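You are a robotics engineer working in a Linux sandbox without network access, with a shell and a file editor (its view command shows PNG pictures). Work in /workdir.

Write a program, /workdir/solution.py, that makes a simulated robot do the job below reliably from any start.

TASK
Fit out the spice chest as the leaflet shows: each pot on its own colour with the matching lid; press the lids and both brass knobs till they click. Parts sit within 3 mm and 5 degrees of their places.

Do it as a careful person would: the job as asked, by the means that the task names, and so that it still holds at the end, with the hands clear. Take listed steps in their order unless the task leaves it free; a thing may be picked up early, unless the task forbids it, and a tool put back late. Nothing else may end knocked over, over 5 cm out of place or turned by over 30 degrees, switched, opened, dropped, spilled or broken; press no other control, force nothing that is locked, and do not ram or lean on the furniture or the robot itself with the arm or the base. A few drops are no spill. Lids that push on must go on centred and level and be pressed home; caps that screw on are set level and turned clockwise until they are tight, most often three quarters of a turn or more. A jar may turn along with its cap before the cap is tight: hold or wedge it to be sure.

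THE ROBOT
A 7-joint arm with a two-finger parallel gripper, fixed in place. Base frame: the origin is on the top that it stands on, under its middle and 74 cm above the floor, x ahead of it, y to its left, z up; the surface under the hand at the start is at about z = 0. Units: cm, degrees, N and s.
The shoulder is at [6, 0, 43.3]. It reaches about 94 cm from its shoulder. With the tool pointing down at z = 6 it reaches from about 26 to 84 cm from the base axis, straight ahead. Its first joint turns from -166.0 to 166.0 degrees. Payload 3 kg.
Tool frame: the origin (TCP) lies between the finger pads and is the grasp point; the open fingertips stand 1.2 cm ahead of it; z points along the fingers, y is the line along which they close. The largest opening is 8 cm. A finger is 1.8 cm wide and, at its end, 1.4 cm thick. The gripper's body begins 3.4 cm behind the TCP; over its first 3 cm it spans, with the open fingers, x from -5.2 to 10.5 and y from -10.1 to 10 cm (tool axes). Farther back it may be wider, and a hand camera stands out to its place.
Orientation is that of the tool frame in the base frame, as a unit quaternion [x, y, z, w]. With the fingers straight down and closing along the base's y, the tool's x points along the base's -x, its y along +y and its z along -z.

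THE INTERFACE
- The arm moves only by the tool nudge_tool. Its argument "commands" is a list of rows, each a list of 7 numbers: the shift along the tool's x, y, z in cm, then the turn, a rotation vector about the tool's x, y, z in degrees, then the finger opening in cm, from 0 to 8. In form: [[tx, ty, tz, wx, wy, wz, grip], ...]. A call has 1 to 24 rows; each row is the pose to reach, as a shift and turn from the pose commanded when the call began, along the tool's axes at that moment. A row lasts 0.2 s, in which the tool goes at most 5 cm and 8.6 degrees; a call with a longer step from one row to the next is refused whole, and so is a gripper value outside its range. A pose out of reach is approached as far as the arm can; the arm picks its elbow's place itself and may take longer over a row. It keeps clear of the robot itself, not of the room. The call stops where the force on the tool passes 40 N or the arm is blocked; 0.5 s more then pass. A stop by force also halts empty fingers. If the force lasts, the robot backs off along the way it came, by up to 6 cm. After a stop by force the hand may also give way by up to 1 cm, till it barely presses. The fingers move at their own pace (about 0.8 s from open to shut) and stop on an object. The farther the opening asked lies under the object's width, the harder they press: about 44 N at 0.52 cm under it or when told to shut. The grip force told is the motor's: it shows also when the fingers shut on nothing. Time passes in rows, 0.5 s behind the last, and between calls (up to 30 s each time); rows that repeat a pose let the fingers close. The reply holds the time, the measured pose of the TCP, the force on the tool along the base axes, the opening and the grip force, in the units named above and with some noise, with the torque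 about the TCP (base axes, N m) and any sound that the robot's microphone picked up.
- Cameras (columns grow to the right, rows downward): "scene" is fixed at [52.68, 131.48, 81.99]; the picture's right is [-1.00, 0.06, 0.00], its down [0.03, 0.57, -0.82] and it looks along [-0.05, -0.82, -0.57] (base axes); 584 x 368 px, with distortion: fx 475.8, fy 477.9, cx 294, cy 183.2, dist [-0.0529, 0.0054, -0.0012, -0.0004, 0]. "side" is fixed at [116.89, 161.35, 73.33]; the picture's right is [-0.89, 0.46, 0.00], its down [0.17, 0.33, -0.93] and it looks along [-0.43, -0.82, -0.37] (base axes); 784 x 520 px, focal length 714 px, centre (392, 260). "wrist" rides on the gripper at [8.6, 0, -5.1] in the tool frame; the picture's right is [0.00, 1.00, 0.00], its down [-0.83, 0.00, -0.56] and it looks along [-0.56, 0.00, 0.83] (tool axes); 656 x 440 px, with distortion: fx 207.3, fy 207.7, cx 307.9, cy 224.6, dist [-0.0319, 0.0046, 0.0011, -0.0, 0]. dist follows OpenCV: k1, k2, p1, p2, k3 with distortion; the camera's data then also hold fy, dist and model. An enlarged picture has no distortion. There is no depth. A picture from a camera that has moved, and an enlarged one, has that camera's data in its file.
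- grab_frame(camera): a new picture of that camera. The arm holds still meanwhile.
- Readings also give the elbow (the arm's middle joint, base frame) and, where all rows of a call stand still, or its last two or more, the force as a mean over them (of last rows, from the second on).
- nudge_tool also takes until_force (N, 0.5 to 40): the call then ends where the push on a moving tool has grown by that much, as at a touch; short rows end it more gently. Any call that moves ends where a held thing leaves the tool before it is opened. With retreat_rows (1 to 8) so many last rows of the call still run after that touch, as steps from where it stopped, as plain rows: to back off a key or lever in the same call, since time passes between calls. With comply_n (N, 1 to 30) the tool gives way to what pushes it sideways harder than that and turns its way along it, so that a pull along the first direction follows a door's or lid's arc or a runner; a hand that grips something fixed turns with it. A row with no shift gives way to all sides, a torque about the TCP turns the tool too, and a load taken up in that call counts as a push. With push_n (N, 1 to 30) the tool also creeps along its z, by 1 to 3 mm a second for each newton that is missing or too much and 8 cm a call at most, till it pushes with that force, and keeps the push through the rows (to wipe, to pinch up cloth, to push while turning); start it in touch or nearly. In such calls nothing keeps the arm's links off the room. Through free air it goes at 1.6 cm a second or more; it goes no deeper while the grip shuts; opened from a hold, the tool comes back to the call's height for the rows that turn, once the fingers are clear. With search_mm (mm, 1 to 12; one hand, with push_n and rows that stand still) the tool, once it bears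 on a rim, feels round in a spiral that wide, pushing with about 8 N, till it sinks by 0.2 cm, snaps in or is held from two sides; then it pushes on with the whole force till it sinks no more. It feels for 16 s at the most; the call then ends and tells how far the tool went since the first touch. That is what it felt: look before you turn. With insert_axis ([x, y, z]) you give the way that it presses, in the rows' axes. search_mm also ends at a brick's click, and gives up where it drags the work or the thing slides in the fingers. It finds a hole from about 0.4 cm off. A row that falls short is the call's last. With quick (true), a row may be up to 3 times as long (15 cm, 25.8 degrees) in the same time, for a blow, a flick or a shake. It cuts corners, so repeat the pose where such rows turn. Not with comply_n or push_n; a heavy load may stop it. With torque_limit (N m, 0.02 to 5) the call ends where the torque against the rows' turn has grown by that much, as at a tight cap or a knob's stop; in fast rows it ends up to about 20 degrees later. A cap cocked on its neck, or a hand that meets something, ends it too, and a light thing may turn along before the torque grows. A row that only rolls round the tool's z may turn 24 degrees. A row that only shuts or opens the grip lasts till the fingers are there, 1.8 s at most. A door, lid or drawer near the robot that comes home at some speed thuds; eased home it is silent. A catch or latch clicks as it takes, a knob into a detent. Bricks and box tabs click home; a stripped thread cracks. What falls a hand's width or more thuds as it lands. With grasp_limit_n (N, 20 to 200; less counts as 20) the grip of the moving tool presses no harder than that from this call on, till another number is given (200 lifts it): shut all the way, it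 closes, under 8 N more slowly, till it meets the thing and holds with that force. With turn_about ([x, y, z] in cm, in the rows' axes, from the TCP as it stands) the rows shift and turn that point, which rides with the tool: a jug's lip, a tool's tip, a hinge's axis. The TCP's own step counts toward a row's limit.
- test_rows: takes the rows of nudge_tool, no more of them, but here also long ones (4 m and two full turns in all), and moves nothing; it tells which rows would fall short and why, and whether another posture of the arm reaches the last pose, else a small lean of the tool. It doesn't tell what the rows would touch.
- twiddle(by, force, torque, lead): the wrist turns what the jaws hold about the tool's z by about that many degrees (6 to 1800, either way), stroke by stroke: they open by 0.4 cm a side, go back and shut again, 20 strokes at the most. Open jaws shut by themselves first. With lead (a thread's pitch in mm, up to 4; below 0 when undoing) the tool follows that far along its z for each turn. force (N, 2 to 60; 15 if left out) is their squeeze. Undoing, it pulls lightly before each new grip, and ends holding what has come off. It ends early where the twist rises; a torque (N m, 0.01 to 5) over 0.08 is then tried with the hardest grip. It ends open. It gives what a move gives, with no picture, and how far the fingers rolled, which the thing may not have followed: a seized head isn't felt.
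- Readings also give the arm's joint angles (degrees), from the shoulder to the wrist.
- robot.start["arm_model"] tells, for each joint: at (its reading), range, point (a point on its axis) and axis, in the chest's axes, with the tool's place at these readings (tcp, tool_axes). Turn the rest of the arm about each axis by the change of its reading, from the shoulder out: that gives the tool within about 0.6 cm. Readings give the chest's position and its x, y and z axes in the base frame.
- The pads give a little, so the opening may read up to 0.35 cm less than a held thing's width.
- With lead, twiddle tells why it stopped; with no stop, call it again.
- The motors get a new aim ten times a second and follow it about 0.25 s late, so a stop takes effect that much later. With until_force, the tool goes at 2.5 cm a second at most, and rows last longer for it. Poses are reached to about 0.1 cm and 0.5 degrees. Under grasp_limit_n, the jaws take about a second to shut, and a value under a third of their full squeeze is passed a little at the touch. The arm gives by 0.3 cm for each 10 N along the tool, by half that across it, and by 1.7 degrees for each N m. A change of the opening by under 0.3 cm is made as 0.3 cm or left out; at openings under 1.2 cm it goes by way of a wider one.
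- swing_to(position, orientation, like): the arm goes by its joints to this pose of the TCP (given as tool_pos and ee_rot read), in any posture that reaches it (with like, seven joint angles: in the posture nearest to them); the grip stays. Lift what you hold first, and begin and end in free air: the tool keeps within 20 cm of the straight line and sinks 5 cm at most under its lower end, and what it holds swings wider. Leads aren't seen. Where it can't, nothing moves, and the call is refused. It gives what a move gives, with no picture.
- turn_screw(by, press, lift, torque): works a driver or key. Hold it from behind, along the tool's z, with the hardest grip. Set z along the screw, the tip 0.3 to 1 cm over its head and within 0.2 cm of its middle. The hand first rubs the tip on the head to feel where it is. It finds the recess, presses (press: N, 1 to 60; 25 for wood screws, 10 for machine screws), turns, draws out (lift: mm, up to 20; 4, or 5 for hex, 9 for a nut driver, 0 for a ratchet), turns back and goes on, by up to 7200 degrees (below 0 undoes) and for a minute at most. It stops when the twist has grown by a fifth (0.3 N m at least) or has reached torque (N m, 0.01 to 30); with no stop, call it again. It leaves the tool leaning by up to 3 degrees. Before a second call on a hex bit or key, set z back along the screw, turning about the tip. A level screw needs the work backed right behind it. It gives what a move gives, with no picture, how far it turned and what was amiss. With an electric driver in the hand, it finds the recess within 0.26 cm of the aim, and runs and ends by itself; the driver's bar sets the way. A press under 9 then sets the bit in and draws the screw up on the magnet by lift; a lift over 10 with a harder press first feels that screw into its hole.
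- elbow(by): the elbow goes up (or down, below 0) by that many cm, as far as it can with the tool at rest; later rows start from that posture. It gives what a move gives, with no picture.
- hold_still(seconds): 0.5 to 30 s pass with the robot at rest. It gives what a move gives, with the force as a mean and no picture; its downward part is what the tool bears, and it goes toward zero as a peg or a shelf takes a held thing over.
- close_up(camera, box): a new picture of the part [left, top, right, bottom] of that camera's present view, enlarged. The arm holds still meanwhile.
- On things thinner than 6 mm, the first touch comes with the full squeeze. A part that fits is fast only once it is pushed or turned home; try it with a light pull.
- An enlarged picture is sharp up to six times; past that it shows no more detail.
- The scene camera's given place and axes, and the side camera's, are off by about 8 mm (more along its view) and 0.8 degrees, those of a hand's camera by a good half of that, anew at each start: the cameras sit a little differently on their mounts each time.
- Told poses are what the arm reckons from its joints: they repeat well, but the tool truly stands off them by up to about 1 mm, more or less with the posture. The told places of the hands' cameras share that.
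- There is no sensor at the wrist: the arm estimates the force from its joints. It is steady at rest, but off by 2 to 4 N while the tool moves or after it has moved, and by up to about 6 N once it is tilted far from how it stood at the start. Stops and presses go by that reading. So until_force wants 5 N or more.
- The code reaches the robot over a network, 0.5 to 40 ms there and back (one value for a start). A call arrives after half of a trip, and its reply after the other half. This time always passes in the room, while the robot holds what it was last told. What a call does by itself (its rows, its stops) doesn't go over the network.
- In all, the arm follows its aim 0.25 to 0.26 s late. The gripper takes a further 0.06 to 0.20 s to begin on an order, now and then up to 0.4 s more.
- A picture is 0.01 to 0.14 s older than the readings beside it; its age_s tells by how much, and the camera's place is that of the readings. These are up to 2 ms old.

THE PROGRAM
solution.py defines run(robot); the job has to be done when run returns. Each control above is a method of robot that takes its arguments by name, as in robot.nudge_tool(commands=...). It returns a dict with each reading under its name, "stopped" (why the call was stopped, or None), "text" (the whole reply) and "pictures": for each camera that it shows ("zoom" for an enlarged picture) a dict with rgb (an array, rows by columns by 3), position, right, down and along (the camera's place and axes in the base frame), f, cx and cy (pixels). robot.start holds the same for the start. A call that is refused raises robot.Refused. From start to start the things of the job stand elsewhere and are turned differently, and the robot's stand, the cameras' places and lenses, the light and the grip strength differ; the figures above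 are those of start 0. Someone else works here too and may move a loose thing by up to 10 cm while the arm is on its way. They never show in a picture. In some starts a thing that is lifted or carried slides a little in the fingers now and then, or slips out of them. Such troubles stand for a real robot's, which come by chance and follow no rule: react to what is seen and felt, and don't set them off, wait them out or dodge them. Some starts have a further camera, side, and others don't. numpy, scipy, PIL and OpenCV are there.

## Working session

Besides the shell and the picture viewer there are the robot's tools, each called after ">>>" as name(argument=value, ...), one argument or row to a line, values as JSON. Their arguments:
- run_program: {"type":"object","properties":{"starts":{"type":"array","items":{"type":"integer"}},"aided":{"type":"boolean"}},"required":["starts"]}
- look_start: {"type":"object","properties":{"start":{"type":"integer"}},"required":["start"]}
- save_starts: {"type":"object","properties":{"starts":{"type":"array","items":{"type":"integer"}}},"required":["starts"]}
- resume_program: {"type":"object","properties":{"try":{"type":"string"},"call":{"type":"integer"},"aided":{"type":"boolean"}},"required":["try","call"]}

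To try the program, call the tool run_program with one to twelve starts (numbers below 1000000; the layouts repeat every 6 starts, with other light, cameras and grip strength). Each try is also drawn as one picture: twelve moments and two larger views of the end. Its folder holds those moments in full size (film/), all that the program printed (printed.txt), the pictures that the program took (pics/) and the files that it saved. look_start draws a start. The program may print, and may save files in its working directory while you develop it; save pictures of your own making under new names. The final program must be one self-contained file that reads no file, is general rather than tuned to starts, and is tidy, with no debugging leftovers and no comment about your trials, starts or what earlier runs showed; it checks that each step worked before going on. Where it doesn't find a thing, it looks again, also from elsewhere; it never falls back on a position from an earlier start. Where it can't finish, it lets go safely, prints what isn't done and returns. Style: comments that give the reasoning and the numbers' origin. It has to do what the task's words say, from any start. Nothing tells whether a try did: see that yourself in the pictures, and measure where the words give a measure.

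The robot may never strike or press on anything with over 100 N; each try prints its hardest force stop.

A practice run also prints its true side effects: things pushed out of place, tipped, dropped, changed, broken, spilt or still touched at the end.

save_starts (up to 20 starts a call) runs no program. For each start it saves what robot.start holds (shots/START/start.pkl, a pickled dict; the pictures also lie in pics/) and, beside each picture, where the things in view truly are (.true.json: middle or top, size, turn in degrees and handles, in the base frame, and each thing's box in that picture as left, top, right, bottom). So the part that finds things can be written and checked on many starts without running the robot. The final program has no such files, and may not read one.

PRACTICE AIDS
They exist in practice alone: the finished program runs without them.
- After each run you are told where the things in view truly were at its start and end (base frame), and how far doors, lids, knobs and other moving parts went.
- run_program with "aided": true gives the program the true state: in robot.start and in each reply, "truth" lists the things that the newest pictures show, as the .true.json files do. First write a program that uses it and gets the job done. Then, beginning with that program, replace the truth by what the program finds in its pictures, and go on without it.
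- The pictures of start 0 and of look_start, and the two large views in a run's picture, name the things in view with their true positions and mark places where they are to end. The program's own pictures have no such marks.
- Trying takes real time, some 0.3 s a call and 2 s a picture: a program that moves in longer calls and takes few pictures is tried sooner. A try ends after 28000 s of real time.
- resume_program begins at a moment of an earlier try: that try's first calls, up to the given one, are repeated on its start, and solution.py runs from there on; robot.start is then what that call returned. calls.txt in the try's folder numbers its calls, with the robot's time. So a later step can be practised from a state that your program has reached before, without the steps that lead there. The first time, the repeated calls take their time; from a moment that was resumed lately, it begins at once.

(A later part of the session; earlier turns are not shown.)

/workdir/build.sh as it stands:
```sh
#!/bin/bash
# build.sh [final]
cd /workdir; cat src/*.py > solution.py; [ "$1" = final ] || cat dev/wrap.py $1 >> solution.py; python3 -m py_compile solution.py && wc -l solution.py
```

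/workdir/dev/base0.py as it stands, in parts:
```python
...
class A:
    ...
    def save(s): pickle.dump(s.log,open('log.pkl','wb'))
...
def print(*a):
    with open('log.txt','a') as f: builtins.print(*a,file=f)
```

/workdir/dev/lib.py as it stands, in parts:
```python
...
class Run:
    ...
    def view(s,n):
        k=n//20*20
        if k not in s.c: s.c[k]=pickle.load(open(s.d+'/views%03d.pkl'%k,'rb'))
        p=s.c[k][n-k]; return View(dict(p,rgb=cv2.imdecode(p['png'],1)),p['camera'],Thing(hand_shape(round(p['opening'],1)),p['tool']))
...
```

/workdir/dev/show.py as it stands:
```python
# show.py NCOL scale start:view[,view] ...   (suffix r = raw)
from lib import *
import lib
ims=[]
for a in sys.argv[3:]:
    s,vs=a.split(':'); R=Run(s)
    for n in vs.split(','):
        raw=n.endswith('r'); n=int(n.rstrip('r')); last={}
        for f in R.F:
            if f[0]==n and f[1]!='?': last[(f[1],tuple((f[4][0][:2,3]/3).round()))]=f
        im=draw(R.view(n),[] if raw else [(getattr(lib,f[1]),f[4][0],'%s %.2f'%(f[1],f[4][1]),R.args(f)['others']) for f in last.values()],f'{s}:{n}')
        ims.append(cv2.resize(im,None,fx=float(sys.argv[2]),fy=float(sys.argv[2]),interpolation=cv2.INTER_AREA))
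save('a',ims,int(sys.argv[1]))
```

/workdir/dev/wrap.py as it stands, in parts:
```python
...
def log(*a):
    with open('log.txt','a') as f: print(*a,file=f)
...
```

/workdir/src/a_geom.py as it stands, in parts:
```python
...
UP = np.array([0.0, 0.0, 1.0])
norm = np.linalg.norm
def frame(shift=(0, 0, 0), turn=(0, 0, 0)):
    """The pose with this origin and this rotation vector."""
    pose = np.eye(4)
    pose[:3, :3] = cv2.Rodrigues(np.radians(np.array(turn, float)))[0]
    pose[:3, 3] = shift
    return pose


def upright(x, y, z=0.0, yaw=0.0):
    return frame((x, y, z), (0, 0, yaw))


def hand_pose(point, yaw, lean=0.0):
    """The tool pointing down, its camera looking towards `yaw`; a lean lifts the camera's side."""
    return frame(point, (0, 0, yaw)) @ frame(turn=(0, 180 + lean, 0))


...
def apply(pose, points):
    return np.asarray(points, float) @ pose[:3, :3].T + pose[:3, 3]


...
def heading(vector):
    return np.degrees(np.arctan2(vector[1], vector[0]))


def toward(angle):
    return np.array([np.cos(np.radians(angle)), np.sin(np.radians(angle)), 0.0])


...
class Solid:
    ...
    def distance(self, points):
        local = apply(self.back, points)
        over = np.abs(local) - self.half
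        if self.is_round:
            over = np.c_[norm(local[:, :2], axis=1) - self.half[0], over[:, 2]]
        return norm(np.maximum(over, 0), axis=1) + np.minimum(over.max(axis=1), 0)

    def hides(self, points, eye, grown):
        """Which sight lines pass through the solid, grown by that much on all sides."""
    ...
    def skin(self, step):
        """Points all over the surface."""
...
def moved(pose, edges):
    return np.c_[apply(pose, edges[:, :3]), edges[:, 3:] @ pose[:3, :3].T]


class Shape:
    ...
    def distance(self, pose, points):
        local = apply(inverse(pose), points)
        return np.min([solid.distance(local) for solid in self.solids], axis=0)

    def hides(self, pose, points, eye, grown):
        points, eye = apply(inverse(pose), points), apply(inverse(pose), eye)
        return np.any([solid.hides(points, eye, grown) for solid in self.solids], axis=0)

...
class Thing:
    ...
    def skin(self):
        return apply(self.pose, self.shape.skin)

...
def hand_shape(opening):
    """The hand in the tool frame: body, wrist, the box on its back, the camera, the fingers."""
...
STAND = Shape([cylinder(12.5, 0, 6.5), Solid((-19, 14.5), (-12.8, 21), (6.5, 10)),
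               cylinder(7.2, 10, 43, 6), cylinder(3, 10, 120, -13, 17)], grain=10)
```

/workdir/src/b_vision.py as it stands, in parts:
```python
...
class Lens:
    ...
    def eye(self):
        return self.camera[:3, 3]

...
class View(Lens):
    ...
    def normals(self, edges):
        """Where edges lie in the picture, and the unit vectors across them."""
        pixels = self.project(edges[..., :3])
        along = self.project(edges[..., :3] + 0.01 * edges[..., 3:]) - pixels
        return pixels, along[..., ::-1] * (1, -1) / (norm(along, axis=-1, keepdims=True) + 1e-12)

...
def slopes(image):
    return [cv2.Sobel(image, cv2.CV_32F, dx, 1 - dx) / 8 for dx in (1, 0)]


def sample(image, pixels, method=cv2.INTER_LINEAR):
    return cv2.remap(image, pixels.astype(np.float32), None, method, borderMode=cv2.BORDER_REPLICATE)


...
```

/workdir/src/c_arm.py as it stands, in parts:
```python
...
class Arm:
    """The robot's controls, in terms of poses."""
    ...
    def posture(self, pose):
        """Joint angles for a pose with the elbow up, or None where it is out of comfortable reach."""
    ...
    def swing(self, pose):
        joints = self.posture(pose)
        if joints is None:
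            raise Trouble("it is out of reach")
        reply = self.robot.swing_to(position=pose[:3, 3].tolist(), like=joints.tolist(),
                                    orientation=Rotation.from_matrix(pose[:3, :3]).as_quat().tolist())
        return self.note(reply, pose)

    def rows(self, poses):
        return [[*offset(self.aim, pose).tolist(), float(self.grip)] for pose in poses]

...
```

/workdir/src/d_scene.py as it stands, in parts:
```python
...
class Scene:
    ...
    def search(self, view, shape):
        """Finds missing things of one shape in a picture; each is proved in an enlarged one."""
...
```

View /workdir/pics/a.png

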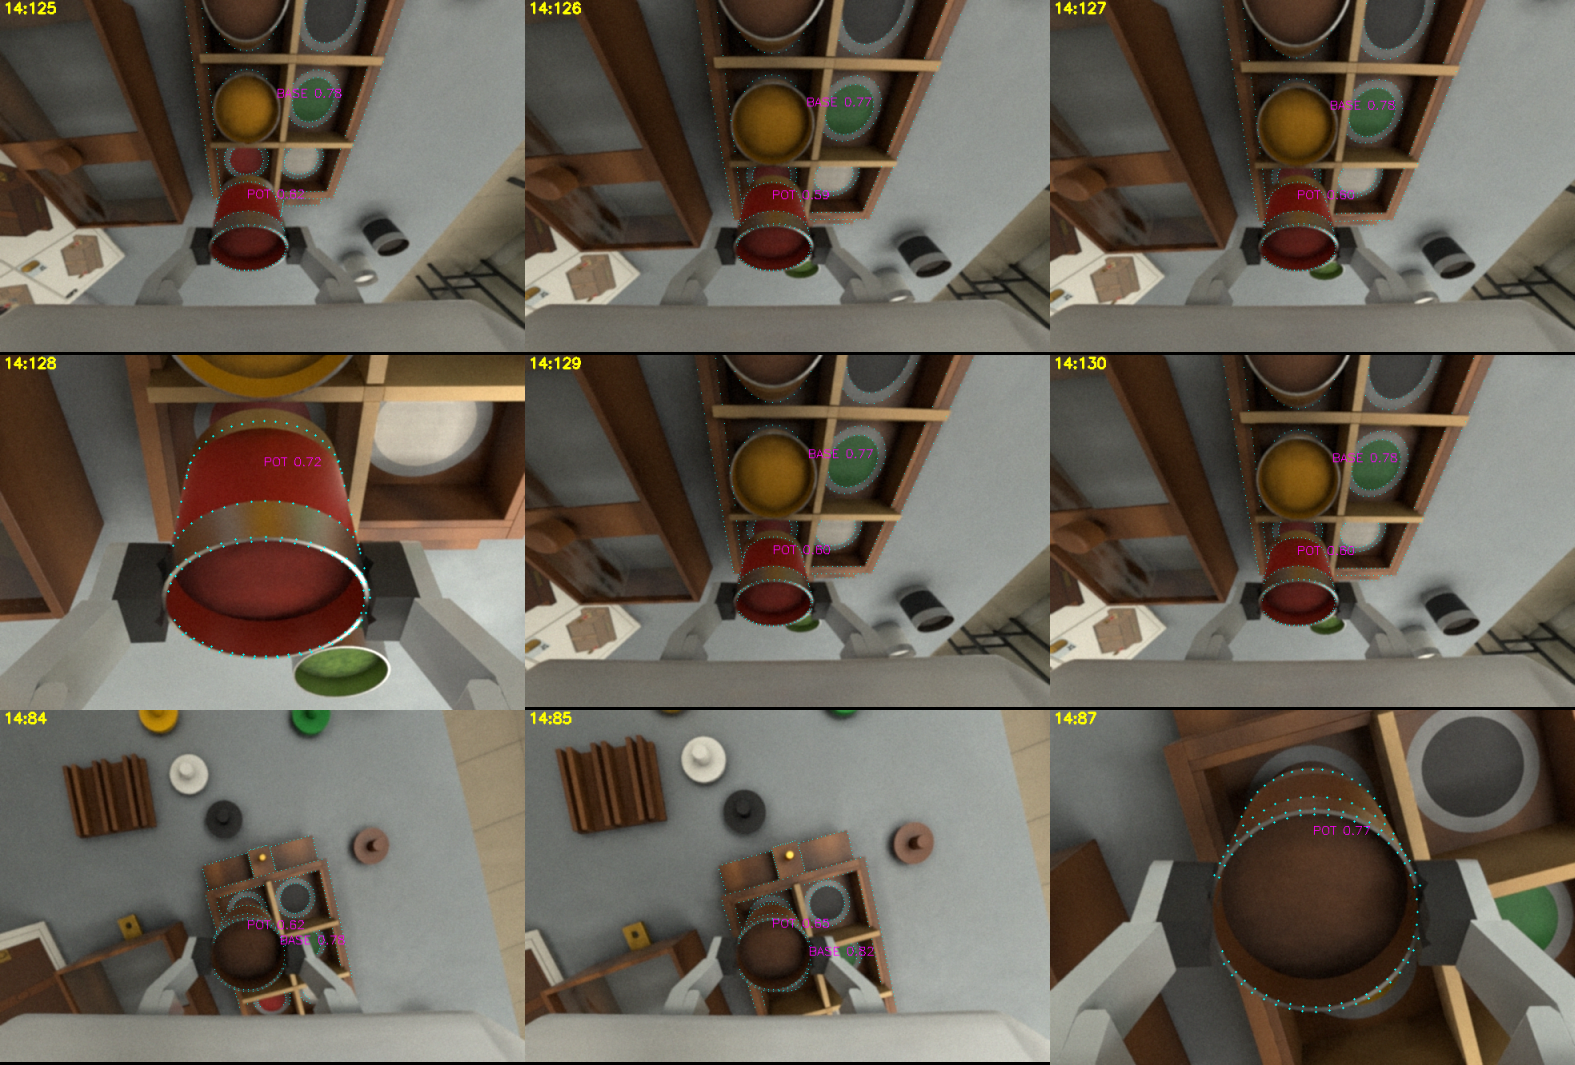

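```bash
cd /workdir && cat > dev/x2.py <<'E'
def _run(robot):
    arm=Arm(robot); out=[]
    for p in [(19.4,0.3),(17.1,-6.3),(15.5,6),(16.8,-5),(6.9,-14.8),(17.7,-14.6)]:
        b=heading(np.array([*p,0])-arm.shoulder)
        for flip in (0,180):
            sg=-1 if flip else 1
            try: arm.swing(hand_pose(arm.shoulder+30*toward(b)+20*UP,b+flip,sg*30))
            except Exception as e: log('X',e); continue
            for lean in ((28,35,42,48,54,60,66) if not flip else (-20,-28,-35,-42)):
                for dy in ((0,-30,30) if not flip else (0,)):
                    sin,cos=np.sin(np.radians(lean)),np.cos(np.radians(lean))
                    G=upright(*p,0,b+flip+dy)@hand_pose((0.3*sin,0,0.5+1.2*cos+.9*abs(sin)),0,lean)
                    ps=[G@frame((0,0,-d)) for d in (12,9,7,6,5,4,3,2,1,0)]
                    try: r=robot.r.test_rows(commands=arm.rows(ps))
                    except Exception as e: log('X',e); continue
                    j=arm.posture(G)
                    gap=STAND.distance(np.eye(4),apply(G,hand_shape(3.0).skin)).min()
                    log('T',p,flip,dy,lean,None if j is None else j.round().astype(int),'gap %.1f'%gap,{k:v for k,v in r.items() if k!='pictures'})
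E
./build.sh dev/x2.py
```

```text
1146 solution.py
```

>>> run_program(
  starts=[14],
)

```text
start 14: the program ran to its end; ended at 57 s after 162 calls; force stops 0; side effects: none; picture: runs/013_start14/film.png
truly, at the start (base frame, cm): teak chest base middle [49.7, 20.6, 3.0], turned -141.0 degrees; long divider middle [42.4, -12.4, 2.1], turned -148.0 degrees; short divider middle [38.2, -5.6, 2.1], turned -148.0 degrees; short divider middle [40.3, -9.0, 2.1], turned -148.0 degrees; brown spice pot middle [79.6, 41.7, 2.5], turned -165.0 degrees; red spice pot middle [76.7, 25.5, 2.5], turned -120.0 degrees; yellow spice pot middle [60.1, 39.8, 2.5], turned -133.0 degrees; green spice pot middle [64.1, 33.3, 2.5], turned -148.0 degrees; black spice pot middle [53.0, 47.9, 2.5], turned -105.0 degrees; chest cover middle [64.9, 7.9, 3.9], turned -137.0 degrees; white spice pot middle [61.2, 54.8, 2.5], turned -130.0 degrees; red pot lid middle [19.4, 0.3, 1.1], turned -148.0 degrees; brown pot lid middle [31.9, 26.0, 1.1], turned -164.0 degrees; white pot lid middle [33.4, -0.2, 1.1], turned -124.0 degrees; green pot lid middle [20.1, 11.2, 1.1], turned -170.0 degrees; black pot lid middle [36.9, 6.3, 1.1], turned -131.0 degrees
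truly, at the end (base frame, cm): teak chest base middle [49.7, 20.6, 3.0], turned -141.0 degrees; long divider middle [42.4, -12.4, 2.1], turned -148.0 degrees; short divider middle [38.2, -5.6, 2.1], turned -148.0 degrees; short divider middle [40.3, -9.0, 2.1], turned -148.0 degrees; brown spice pot middle [79.6, 41.7, 2.5], turned -165.0 degrees; red spice pot middle [76.7, 25.5, 2.5], turned -120.0 degrees; yellow spice pot middle [60.1, 39.8, 2.5], turned -133.0 degrees; green spice pot middle [64.1, 33.3, 2.5], turned -148.0 degrees; black spice pot middle [53.0, 47.9, 2.5], turned -105.0 degrees; chest cover middle [64.9, 7.9, 3.9], turned -137.0 degrees; white spice pot middle [61.2, 54.8, 2.5], turned -130.0 degrees; red pot lid middle [19.4, 0.3, 1.1], turned -148.0 degrees; brown pot lid middle [31.9, 26.0, 1.1], turned -164.0 degrees; white pot lid middle [33.4, -0.2, 1.1], turned -124.0 degrees; green pot lid middle [20.1, 11.2, 1.1], turned -170.0 degrees; black pot lid middle [36.9, 6.3, 1.1], turned -131.0 degrees
```

```bash
cd /workdir && ./lg 14 | head -4 | cut -c1-1200; ./lg 14 | sed -n '12,13p' | cut -c1-700
```

```text
  #1 swing 0  (35.97 0.66 20.04 y1.1 l30.2) F [0.9, -0.1, -0.5] M [0.08, -0.09, -0.04] op 8.01 0.1 t 1.3 [ 11   3  -9 154   1  53   0]  
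T (19.4, 0.3) 0 0 28 [  1  40   0 168   0  -1   0] gap -0.1 {'stopped': None, 'text': "would fall short: row 5, 6, 7, 8, 9, 10 (row 5: the arm would meet the robot's body; short by 1.2 cm and 0.0 degrees; no clear posture reaches the last pose from here; it does with the tool turned by [0.0, 15.0, 0.0] degrees about the base axes)", 'would fall short': "row 5, 6, 7, 8, 9, 10 (row 5: the arm would meet the robot's body; short by 1.2 cm and 0.0 degrees; no clear posture reaches the last pose from here; it does with the tool turned by [0.0, 15.0, 0.0] degrees about the base axes)"}
T (19.4, 0.3) 0 -30 28 [  1  41   7 160  80  12 -47] gap 0.3 {'stopped': None, 'text': "would fall short: row 4, 5, 6, 7, 8, 9, 10 (row 4: the arm would meet the robot's body; short by 0.5 cm and 0.0 degrees; no clear posture reaches the last pose from here; it does with the tool turned by [-3.0, 14.0, 5.0] degrees about the base axes)", 'would fall short': "row 4, 5, 6, 7, 8, 9, 10 (row 4: the arm would meet the robot's body; short by 0.5 cm and 0.0 degrees; no clear posture reaches the last pose from here; it does with the tool turned by [-3.0, 14.0, 5.0] degrees about the base axes)"}
T (19.4, 0.3) 0 30 28 [  2  41  -7 160 -80  12  47] gap 0.0 {'stopped': None, 'text': "would fall short: row 4, 5, 6, 7, 8, 9, 10 (row 4: the arm would meet the robot's body; short by 0.4 cm and 0.0 degrees; no clear posture reaches the last pose from here; it does with the tool turned by [-8.0, 13.0, 0.0] degrees about the base axes)", 'would fall short': "row 4, 5, 6, 7, 8, 9, 10 (row 4: the arm would meet the robot's body; short by 0.4 cm and 0.0 degrees; no clear posture reaches the last pose from here; it does with the tool turned by [-8.0, 13.0, 0.0] degrees about the base axes)"}
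T (19.4, 0.3) 0 -30 48 [ -8  42   1 156  31  31 -12] gap 1.5 {'stopped': None, 'text': 'every row is in reach', 'every row is in reach': ''}
T (19.4, 0.3) 0 30 48 [ 10  42  -1 156 -31  31  12] gap 1.2 {'stopped': None, 'text': 'every row is in reach', 'every row is in reach': ''}
```

```bash
cd /workdir && cat > dev/q3.py <<'E'
from lib import *
import re
class Rb: start=pickle.load(open('/workdir/shots/14/start.pkl','rb'))
arm=Arm(Rb); print(arm.limits.T)
D=(12,9,7,6,5,4,3,2,1,0)
for l in open('/workdir/runs/013_start14/log.txt'):
    if l.startswith('X'): print(l[:150])
    m=re.match(r'T (\(.*?\)) (\d+) (-?\d+) (-?\d+) (\[.*?\]|None) gap (\S+)',l)
    if not m: continue
    p=eval(m[1]); flip,dy,lean=map(int,m.group(2,3,4))
    r=re.search(r'\(row (\d+): (.*?); short by (\S+) cm and (\S+)',l)
    b=heading(np.array([*p,0])-arm.shoulder); sin,cos=np.sin(np.radians(lean)),np.cos(np.radians(lean))
    G=upright(*p,0,b+flip+dy)@hand_pose((0.3*sin,0,0.5+1.2*cos+.9*abs(sin)),0,lean)
    d=D[int(r[1])-1]+float(r[3]) if r else 0
    T=G@frame((0,0,-d)); H=hand_shape(8.0)
    gaps=[STAND.distance(np.eye(4),apply(T,s.skin(.5))).min() for s in H.solids]
    if dy<=0 and (m[5]!='None' or not r): print(p,flip,dy,lean,m[5].replace('  ',' '),'d%.1f'%d,np.round(gaps[:7]+[min(gaps[7:])],1),r[2][-22:] if r else 'OK')
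E
cd dev; python3 q3.py | tr -s ' '
```

```text
[[-164. -99. -164. 6. -164. -33. -209.]
 [ 164. 99. 164. 174. 164. 179. 119.]]
(19.4, 0.3) 0 0 28 [ 1 40 0 168 0 -1 0] d6.2 [ 7.7 9.3 10.4 12.4 12.1 2.8 5.2 6.5] meet the robot's body
(19.4, 0.3) 0 -30 28 [ 1 41 7 160 80 12 -47] d6.5 [ 3.2 5.3 9.7 10.7 10.6 2.8 5.2 3.9] meet the robot's body
(19.4, 0.3) 0 0 35 [ 1 40 0 165 0 11 0] d2.8 [ 6.8 7.9 10.5 12.1 11.1 3. 5.2 5.8] meet the robot's body
(19.4, 0.3) 0 -30 35 [ -1 40 4 161 57 18 -29] d3.1 [2. 3.1 9.8 8.2 9.7 2.9 5.2 3.4] meet the robot's body
(19.4, 0.3) 0 0 42 [ 1 40 0 160 0 21 0] d0.0 [ 5.7 7.1 9.6 10.9 10.2 2.4 4.4 5.7] OK
(19.4, 0.3) 0 -30 42 [ -5 41 1 159 40 25 -18] d0.0 [1.1 2.1 8.2 6.1 8.9 2.3 4.3 3.3] OK
(19.4, 0.3) 0 0 48 [ 1 42 0 156 0 30 0] d0.0 [ 6.1 7.7 10.6 11.8 10.5 3.3 5.4 5.8] OK
(19.4, 0.3) 0 -30 48 [ -8 42 1 156 31 31 -12] d0.0 [1.5 2.6 9. 6.8 9.2 3.1 5.2 3.5] OK
(19.4, 0.3) 0 0 54 [ 1 44 0 152 0 38 0] d0.0 [ 6.6 8.4 11.5 12.7 10.8 4.3 6.4 5.7] OK
(19.4, 0.3) 0 -30 54 [-10 44 0 153 24 38 -8] d0.0 [1.9 3.2 9.7 7.6 9.5 4. 6. 3.7] OK
(19.4, 0.3) 0 0 60 [ 1 46 0 148 0 46 0] d0.0 [ 7. 8.9 12.5 13.6 11.1 5.3 7.4 5.7] OK
(19.4, 0.3) 0 -30 60 [-12 47 0 149 20 46 -6] d0.0 [ 2.3 3.7 10.5 8.3 9.8 4.8 6.9 3.7] OK
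(19.4, 0.3) 0 0 66 [ 1 50 0 143 0 53 0] d0.0 [ 7.4 9.4 13.4 14.4 11.3 6.3 8.4 5.6] OK
(19.4, 0.3) 0 -30 66 [-13 50 0 144 18 53 -5] d0.0 [ 2.7 4.1 11.2 9. 10.1 5.6 7.7 3.7] OK
(19.4, 0.3) 180 0 -28 [ 1 40 0 168 0 -1 -180] d0.0 [ 4.7 5.5 7.3 8.6 2.4 14.7 11.6 5.3] OK
(19.4, 0.3) 180 0 -35 [ 1 40 0 165 0 11 -180] d0.0 [ 5.2 6.3 8.4 9.8 3.3 15.2 12.4 5.6] OK
(19.4, 0.3) 180 0 -42 [ 1 40 0 160 0 21 -180] d0.0 [ 5.7 7.1 9.6 10.9 4.1 15.6 13.1 5.7] OK
(17.1, -6.3) 0 0 28 [-30 41 0 169 0 -2 0] d6.6 [ 2.8 5.2 9.9 10.7 8.2 2.4 4.8 1.6] meet the robot's body
(17.1, -6.3) 0 -30 28 [-30 42 7 160 83 12 -50] d10.6 [ 5. 7.6 11. 12.1 7.5 3.8 6.2 0.4] meet the robot's body
(17.1, -6.3) 0 0 35 [-30 40 0 165 0 10 0] d3.3 [1.4 2.8 8. 7.9 7.5 2.6 4.8 1.1] meet the robot's body
(17.1, -6.3) 0 -30 35 [-32 41 4 161 60 17 -31] d10.1 [ 4.6 7.2 12.2 12.7 7.7 5.8 8.1 0.3] meet the robot's body
(17.1, -6.3) 0 0 42 [-30 40 0 161 0 20 0] d0.0 [0.5 1.5 5.9 5.5 6.7 1.8 2.8 1.5] OK
(17.1, -6.3) 0 -30 42 [-36 41 2 160 42 24 -19] d8.7 [ 3.4 6. 11.1 11.5 7.5 7. 9.4 0.3] meet the robot's body
(17.1, -6.3) 0 0 48 [-30 42 0 157 0 29 0] d0.0 [0.9 2.1 6.6 6.3 7.1 2.2 3.4 1.8] OK
(17.1, -6.3) 0 -30 48 [-39 42 1 157 32 31 -13] d7.9 [ 3.2 5.6 10.7 11. 7.7 8.1 9.2 0.3] meet the robot's body
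(17.1, -6.3) 0 0 54 [-30 44 0 153 0 37 0] d0.0 [1.3 2.7 7.3 7.1 7.4 2.6 4.1 2.2] OK
(17.1, -6.3) 0 -30 54 [-41 44 0 153 25 38 -9] d3.0 [0. 1.8 6.4 6.7 5.5 4.7 5.7 0.2] meet the robot's body
(17.1, -6.3) 0 0 60 [-30 47 0 149 0 45 0] d0.0 [1.7 3.3 8.1 8. 7.8 3.1 4.8 2.6] OK
(17.1, -6.3) 0 -30 60 [-43 47 0 149 21 45 -6] d0.0 [0.1 0.1 4.5 4.6 5.8 2.8 4. 1.8] OK
(17.1, -6.3) 0 0 66 [-30 50 0 144 0 52 0] d0.0 [2.2 3.8 8.9 8.8 8.1 3.7 5.5 2.9] OK
(17.1, -6.3) 0 -30 66 [-44 50 0 145 18 52 -5] d0.0 [0.7 0.5 5.2 5.4 6.3 3.1 4.3 1.8] OK
(17.1, -6.3) 180 0 -28 [ -30 41 0 169 0 -2 -180] d1.9 [ 0.1 0.8 6.2 6. 0.4 11.2 8.9 0.4] meet the robot's body
(17.1, -6.3) 180 0 -35 [ -30 40 0 165 0 10 -180] d0.0 [ 0.2 0.7 5.2 4.7 0.4 11.1 8.8 1.2] OK
(17.1, -6.3) 180 0 -42 [ -30 40 0 161 0 20 -180] d0.0 [ 0.5 1.5 5.9 5.5 1.1 11.6 9.4 1.5] OK
(15.5, 6) 0 0 28 [ 32 42 0 171 0 -5 0] d10.1 [ 3.9 6.3 10. 11.9 8.6 2.5 4.9 1.1] meet the robot's body
(15.5, 6) 0 -30 28 [ 33 43 7 161 91 12 -57] d10.7 [ 7.5 8.4 9.5 10.8 11.1 2.3 4.8 4.7] meet the robot's body
(15.5, 6) 0 0 35 [ 32 41 0 167 0 7 0] d7.1 [ 1. 3.4 10.1 8.9 7.5 3.3 5.5 0.5] meet the robot's body
(15.5, 6) 0 -30 35 [ 30 42 4 162 66 16 -37] d7.9 [ 6.1 8.3 10.5 11.7 10.1 3.2 5.5 4.1] meet the robot's body
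(15.5, 6) 0 0 42 [ 32 41 0 163 0 18 0] d5.4 [-0.2 1.9 8.9 7.4 7.3 4. 6.3 0.6] meet the robot's body
(15.5, 6) 0 -30 42 [ 27 42 2 161 46 22 -23] d4.9 [ 4.9 6.5 10.6 11.5 9.1 3.1 5.5 3. ] meet the robot's body
(15.5, 6) 0 0 48 [ 32 42 0 159 0 26 0] d4.3 [-0.5 1. 8.3 6.5 7.1 4.7 6.4 0.7] meet the robot's body
(15.5, 6) 0 -30 48 [ 23 43 1 159 34 29 -15] d2.4 [ 3.8 5.4 9.2 10. 8. 2.8 5. 3.1] meet the robot's body
(15.5, 6) 0 0 54 [ 32 44 0 155 0 35 0] d3.4 [-0.5 0.9 8.1 5.9 7.1 4.7 6. 0.9] meet the robot's body
(15.5, 6) 0 -30 54 [ 20 45 0 155 26 35 -10] d0.0 [2.6 4.3 7.7 8.7 7.3 2.2 3.3 2. ] OK
(15.5, 6) 0 0 60 [ 32 47 0 151 0 43 0] d0.0 [-0.1 -0.5 6.1 3.6 6.4 2.3 3.4 2. ] OK
(15.5, 6) 0 -30 60 [ 18 47 0 151 21 43 -7] d0.0 [3. 4.8 8.6 9.5 7.7 2.6 3.9 2. ] OK
(15.5, 6) 0 0 66 [ 32 50 0 146 0 50 0] d0.0 [ 0.4 -0.1 6.8 4.3 6.8 2.6 4. 2.3] OK
(15.5, 6) 0 -30 66 [ 17 50 0 147 18 50 -6] d0.0 [ 3.5 5.4 9.4 10.3 8. 3.1 4.7 2. ] OK
(15.5, 6) 180 0 -28 [ 32 42 0 171 0 -5 -180] d8.1 [ 2. 4.4 9.1 10. 5.3 11.7 11.2 0.3] meet the robot's body
(15.5, 6) 180 0 -35 [ 32 41 0 167 0 7 -180] d6.8 [ 0.7 3.1 9.8 8.6 4.5 11.9 10.9 0.4] meet the robot's body
(15.5, 6) 180 0 -42 [ 32 41 0 163 0 18 -180] d5.4 [-0.2 1.9 8.9 7.4 3.7 11.8 10.7 0.6] meet the robot's body
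(16.8, -5) 0 0 28 [-25 42 0 170 0 -4 0] d8.4 [ 4.3 6.8 9.9 11.9 9.3 2.4 4.7 2.5] meet the robot's body
(16.8, -5) 0 -30 28 [-24 42 7 160 88 12 -54] d10.5 [ 4.5 7.1 10.1 11.3 7.5 2.9 5.3 0.5] meet the robot's body
(16.8, -5) 0 0 35 [-25 41 0 166 0 8 0] d4.9 [2.1 4. 9.7 9.3 8.4 2.7 4.9 1.7] meet the robot's body
(16.8, -5) 0 -30 35 [-27 41 4 162 63 17 -35] d9.6 [ 3.7 6.2 11.4 11.7 7.2 4.7 7. 0.3] meet the robot's body
(16.8, -5) 0 0 42 [-25 41 0 162 0 19 0] d1.7 [0.9 2.4 7.5 6.9 7.3 2.2 4.3 1.6] meet the robot's body
(16.8, -5) 0 -30 42 [-31 41 2 160 44 23 -21] d8.2 [ 2.4 5. 10.2 10.5 7.1 5.8 8.2 0.3] meet the robot's body
(16.8, -5) 0 0 48 [-25 42 0 158 0 28 0] d0.0 [0.7 1.9 6.8 6.1 7.1 2.1 3.3 2. ] OK
(16.8, -5) 0 -30 48 [-34 43 1 158 33 29 -14] d6.0 [ 0.8 3.1 8.4 8.5 6.5 5.9 7.8 -0. ] meet the robot's body
(16.8, -5) 0 0 54 [-25 44 0 154 0 36 0] d0.0 [1.1 2.5 7.6 6.9 7.4 2.5 3.9 2.4] OK
(16.8, -5) 0 -30 54 [-37 44 0 154 25 36 -10] d5.0 [ 0.8 2.7 7.9 7.9 6.4 6.1 7.2 -0. ] meet the robot's body
(16.8, -5) 0 0 60 [-25 47 0 150 0 44 0] d0.0 [1.6 3.1 8.3 7.7 7.8 3. 4.6 2.7] OK
(16.8, -5) 0 -30 60 [-38 47 0 151 21 44 -7] d3.0 [-0. 1.8 6.7 6.6 6.2 4.8 6. 0.6] meet the robot's body
(16.8, -5) 0 0 66 [-25 50 0 145 0 51 0] d0.0 [2. 3.6 9.1 8.5 8.2 3.6 5.4 3. ] OK
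(16.8, -5) 0 -30 66 [-40 50 0 146 18 51 -5] d0.0 [0.4 0.1 4.9 4.7 6.4 3. 4.2 1.2] OK
(16.8, -5) 180 0 -28 [ -25 42 0 170 0 -4 -180] d2.4 [ 0. 1. 6.7 6.3 0.6 11.5 9.2 0.7] meet the robot's body
(16.8, -5) 180 0 -35 [ -25 41 0 166 0 8 -180] d0.4 [-0. 0.7 5.6 4.9 0.3 11.4 9. 1.1] meet the robot's body
(16.8, -5) 180 0 -42 [ -25 41 0 162 0 19 -180] d0.0 [ 0.3 1.3 6.1 5.3 0.9 11.8 9.5 1.6] OK
(6.9, -14.8) 0 0 28 [-87 39 0 167 0 2 0] d0.4 [1.7 2.6 5.4 6.2 6.6 1.1 2. 1.7] meet the robot's body
(6.9, -14.8) 0 -30 28 [-88 40 7 160 74 12 -41] d4.8 [-0.1 2.4 8.7 8. 7.1 3.5 5.9 0.9] meet the robot's body
(6.9, -14.8) 0 0 35 [-87 39 0 163 0 13 0] d0.0 [2.1 3.2 5.9 6.8 6.9 1.4 2.1 1.5] OK
(6.9, -14.8) 0 -30 35 [-90 39 3 160 52 19 -25] d3.0 [-0.5 0.9 7.6 6.4 7. 3.9 4.9 0.4] meet the robot's body
(6.9, -14.8) 0 0 42 [-87 40 0 159 0 24 0] d0.0 [2.6 4. 6.9 7.8 7.4 1.8 2.7 1.4] OK
(6.9, -14.8) 0 -30 42 [-93 40 1 158 38 26 -15] d1.9 [-0.5 0.7 7.3 5.7 6.9 3.3 4.3 0.1] meet the robot's body
(6.9, -14.8) 0 0 48 [-87 41 0 154 0 32 0] d0.0 [3. 4.6 7.8 8.7 7.8 2.1 3.2 1.4] OK
(6.9, -14.8) 0 -30 48 [-96 42 1 155 29 33 -10] d0.5 [-0.3 0.5 6.8 4.9 6.7 2.4 3.6 -0.7] meet the robot's body
(6.9, -14.8) 0 0 54 [-87 44 0 150 0 40 0] d0.0 [3.5 5.2 8.7 9.6 8.1 2.6 3.9 1.4] OK
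(6.9, -14.8) 0 -30 54 [-98 44 0 151 24 40 -7] d0.0 [-0.2 0.7 7.1 5.1 6.5 2.4 3.7 -0.9] OK
(6.9, -14.8) 0 0 60 [-87 46 0 146 0 48 0] d0.0 [ 3.9 5.8 9.5 10.5 8.4 3.1 4.7 1.5] OK
(6.9, -14.8) 0 -30 60 [-99 46 0 147 20 48 -5] d0.0 [ 0.2 1.2 7.9 5.9 6.5 2.8 4.3 -0.9] OK
(6.9, -14.8) 0 0 66 [-87 50 0 141 0 55 0] d0.0 [ 4.4 6.3 10.4 11.3 8.4 3.8 5.6 1.5] OK
(6.9, -14.8) 0 -30 66 [-101 50 0 142 18 55 -4] d0.0 [ 0.5 1.7 8.6 6.6 6.5 3.3 5.1 -0.9] OK
(6.9, -14.8) 180 0 -20 [ -87 42 0 170 0 -12 -180] d14.2 [10.8 12.4 12. 14.1 9.2 18.2 17.9 7. ] (1 is at the shoulder)
(6.9, -14.8) 180 0 -28 [ -87 39 0 167 0 2 -180] d1.6 [ 2.3 3.1 6.6 7.3 0.2 12.3 9.4 2.2] meet the robot's body
(6.9, -14.8) 180 0 -35 [ -87 39 0 163 0 13 -180] d0.0 [ 2.1 3.2 5.9 6.8 0.3 12.3 9.4 1.5] OK
(6.9, -14.8) 180 0 -42 [ -87 40 0 159 0 24 -180] d0.0 [ 2.6 4. 6.9 7.8 1.1 12.8 10.1 1.4] OK
(17.7, -14.6) 0 0 28 [-51 38 0 162 0 9 0] d0.0 [3.4 4.2 6.1 7.5 7.9 0.8 1.9 5.4] OK
(17.7, -14.6) 0 -30 28 [-53 38 5 158 57 14 -26] d0.0 [2.3 3.1 5.4 6.5 6.9 1.3 2.8 3.4] OK
(17.7, -14.6) 0 0 35 [-51 38 0 158 0 19 0] d0.0 [3.9 5.1 7.2 8.6 8.4 1.5 2.6 5.4] OK
(17.7, -14.6) 0 -30 35 [-55 38 2 156 42 22 -16] d0.0 [2.8 3.9 6.4 7.5 7.4 1.9 3.2 3.7] OK
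(17.7, -14.6) 0 0 42 [-51 39 0 153 0 30 0] d0.0 [4.4 5.8 8.3 9.6 8.8 2. 3.4 5.5] OK
(17.7, -14.6) 0 -30 42 [-58 39 1 153 31 31 -9] d0.0 [3.3 4.7 7.4 8.5 7.8 2.4 3.6 4. ] OK
(17.7, -14.6) 0 0 48 [-51 41 0 149 0 38 0] d0.0 [ 4.9 6.5 9.2 10.6 9.1 2.5 4.3 5.6] OK
(17.7, -14.6) 0 -30 48 [-60 41 0 150 26 38 -6] d0.0 [3.8 5.3 8.3 9.4 8.2 2.7 4.1 4.2] OK
(17.7, -14.6) 0 0 54 [-51 44 0 144 0 46 0] d0.0 [ 5.3 7.1 10.1 11.5 9.5 3.2 5.1 5.6] OK
(17.7, -14.6) 0 -30 54 [-62 44 0 146 22 45 -4] d0.0 [ 4.2 6. 9.2 10.3 8.5 3.1 4.7 4.3] OK
(17.7, -14.6) 0 0 60 [-51 47 0 140 0 53 0] d0.0 [ 5.7 7.7 11. 12.3 9.8 4.1 6.1 5.6] OK
(17.7, -14.6) 0 -30 60 [-63 47 0 141 20 53 -3] d0.0 [ 4.6 6.5 10. 11.2 8.9 3.6 5.5 4.4] OK
(17.7, -14.6) 0 0 66 [-51 50 0 135 0 61 0] d0.0 [ 6.2 8.2 11.9 13.1 10.1 5. 7. 5.5] OK
(17.7, -14.6) 0 -30 66 [-64 50 0 137 18 60 -2] d0.0 [ 5.1 7. 10.9 12. 9.2 4.3 6.3 4.5] OK
(17.7, -14.6) 180 0 -20 [ -51 39 0 166 0 -5 -180] d0.0 [ 2.9 3.3 4.9 6.2 0.2 12.7 9.1 5.3] OK
(17.7, -14.6) 180 0 -28 [ -51 38 0 162 0 9 -180] d0.0 [ 3.4 4.2 6.1 7.5 1. 13.3 10.1 5.4] OK
(17.7, -14.6) 180 0 -35 [ -51 38 0 158 0 19 -180] d0.0 [ 3.9 5.1 7.2 8.6 1.8 13.7 10.9 5.4] OK
(17.7, -14.6) 180 0 -42 [ -51 39 0 153 0 30 -180] d0.0 [ 4.4 5.8 8.3 9.6 2.7 14.2 11.6 5.5] OK
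```

```bash
cd /workdir && for s in 012_start14 012_start1; do grep -E "^HOLD|^PLAN|fit" runs/$s/log.txt | awk '/^PLAN/{printf "\n%s %s: ",$2,$3;n=0;next} /^HOLD/{if(n<2)printf "%s ",$NF;n++}'; done; cd dev; python3 show.py 3 0.8 012_start14:121r,122r,124r,121,122,124
```

```text
long divider: v40 v41 
first short: v52 v53 
second short: v68 v69 
brown pot: v82 v83 
yellow pot: v93 v94 
red pot: v123 v124 
black pot: v153 v154 
green pot: v180 v181 
white pot: v208 v209 
brown lid: v226 v227 
yellow lid: 
yellow lid: 
yellow lid: 
yellow lid: v249 v250 
red lid: 
long divider: v41 v42 
first short: v55 v56 
second short: v80 v81 
brown pot: v114 v115 
yellow pot: v129 v130 
red pot: v142 v143 
black pot: v152 v153 
green pot: v165 v166 
white pot: v175 v176 
brown lid: v185 v186 
```

View /workdir/pics/a.png

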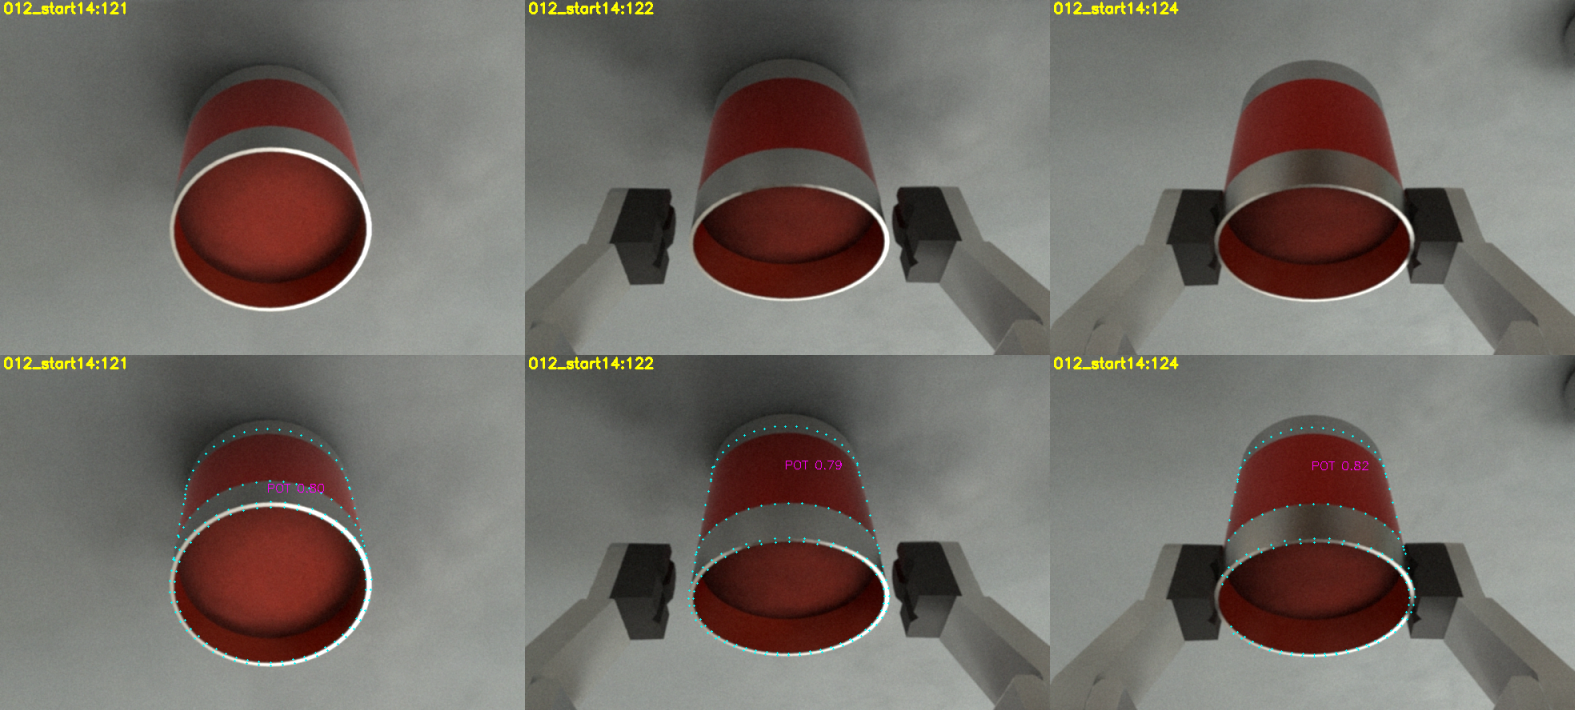

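```bash
cd /workdir && cat > dev/m9.py <<'E'
from lib import *
import lib
ims=[]
for nm,rs,zs in(('POT',np.arange(2.0,2.7,.01),np.arange(-.4,5.4,.02)),('LID',np.arange(.4,2.8,.01),np.arange(-.3,2.6,.01))):
    acc=np.zeros((len(zs),len(rs))); cnt=acc.copy(); sh=getattr(lib,nm); n=0
    for run in('012_start14','012_start1'):
        R=Run(run)
        for f in R.F:
            if f[1]==nm and f[5] in('locate',) and f[4][1]>.7 and f[4][2]>.7:
                v=R.view(f[0]); p=f[4][0]; n+=1
                if n>24: break
                Z,Rr=np.meshgrid(zs,rs,indexing='ij')
                for a in np.arange(0,360,10):
                    c,s=np.cos(np.radians(a)),np.sin(np.radians(a))
                    e=np.stack([Rr*c,Rr*s,Z,-s+0*Z,c+0*Z,0*Z],-1); e=moved(p,e.reshape(-1,6))
                    vis=(~sh.hides(p,e[:,:3],v.eye,-.15)).reshape(Z.shape)
                    px,nn=v.normals(e.reshape(*Z.shape,6))
                    g=norm(sample(v.slopes[0],px)*nn[...,:1]+sample(v.slopes[1],px)*nn[...,1:],axis=2)
                    acc+=vis*np.sqrt(g); cnt+=vis
    m=acc/np.maximum(cnt,20); mx=cv2.dilate(m,np.ones((9,9)))
    pk=sorted([(m[i,j],rs[j],zs[i]) for i,j in zip(*np.nonzero(m==mx))],reverse=True)[:9]
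    print(nm,n,np.array(pk).round(3).tolist())
    im=np.clip(m[::-1]/m.max()*255,0,255).astype(np.uint8); ims.append(cv2.applyColorMap(cv2.resize(im,(480,580)),cv2.COLORMAP_TURBO)[...,::-1].copy())
save('a',ims,2)
E
cd dev; python3 m9.py
```

```text
POT 25 [[0.734, 2.29, 5.0], [0.711, 2.25, 4.84], [0.587, 2.39, 5.0], [0.498, 2.25, 4.54], [0.419, 2.41, 4.0], [0.37, 2.41, 1.24], [0.295, 2.4, 0.26], [0.265, 2.08, -0.26], [0.264, 2.65, 4.58]]
LID 8 [[0.416, 2.45, 0.9], [0.348, 0.7, 2.11], [0.292, 0.77, 0.85], [0.243, 0.82, 1.37], [0.241, 0.82, 1.53], [0.241, 0.82, 1.32], [0.239, 0.82, 1.16], [0.233, 1.95, -0.16], [0.231, 1.88, -0.3]]
```

View /workdir/pics/a.png

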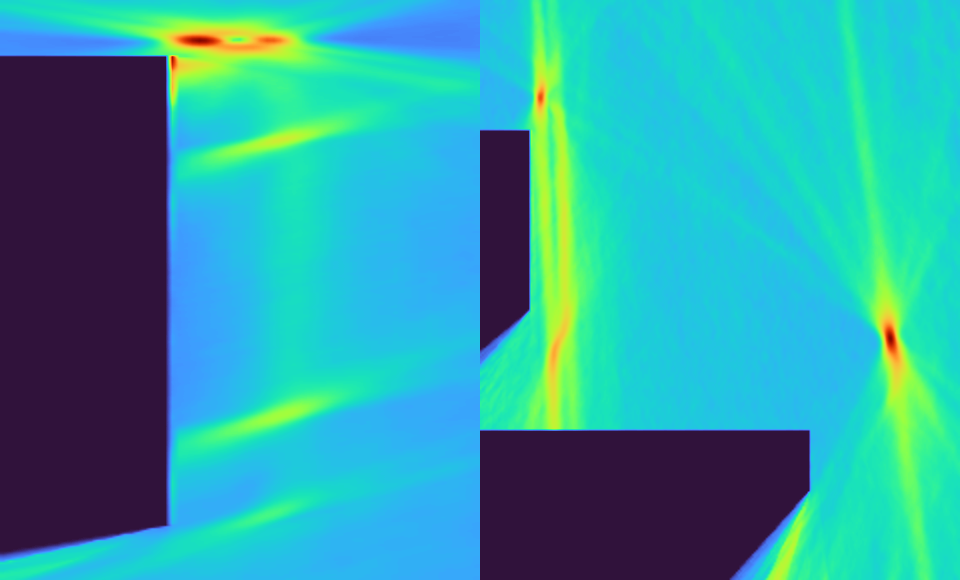

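```bash
cd /workdir/dev; python3 show.py 3 0.7 012_start14:224,227,247r,250,251 012_start1:186
```

```text
(no output)
```

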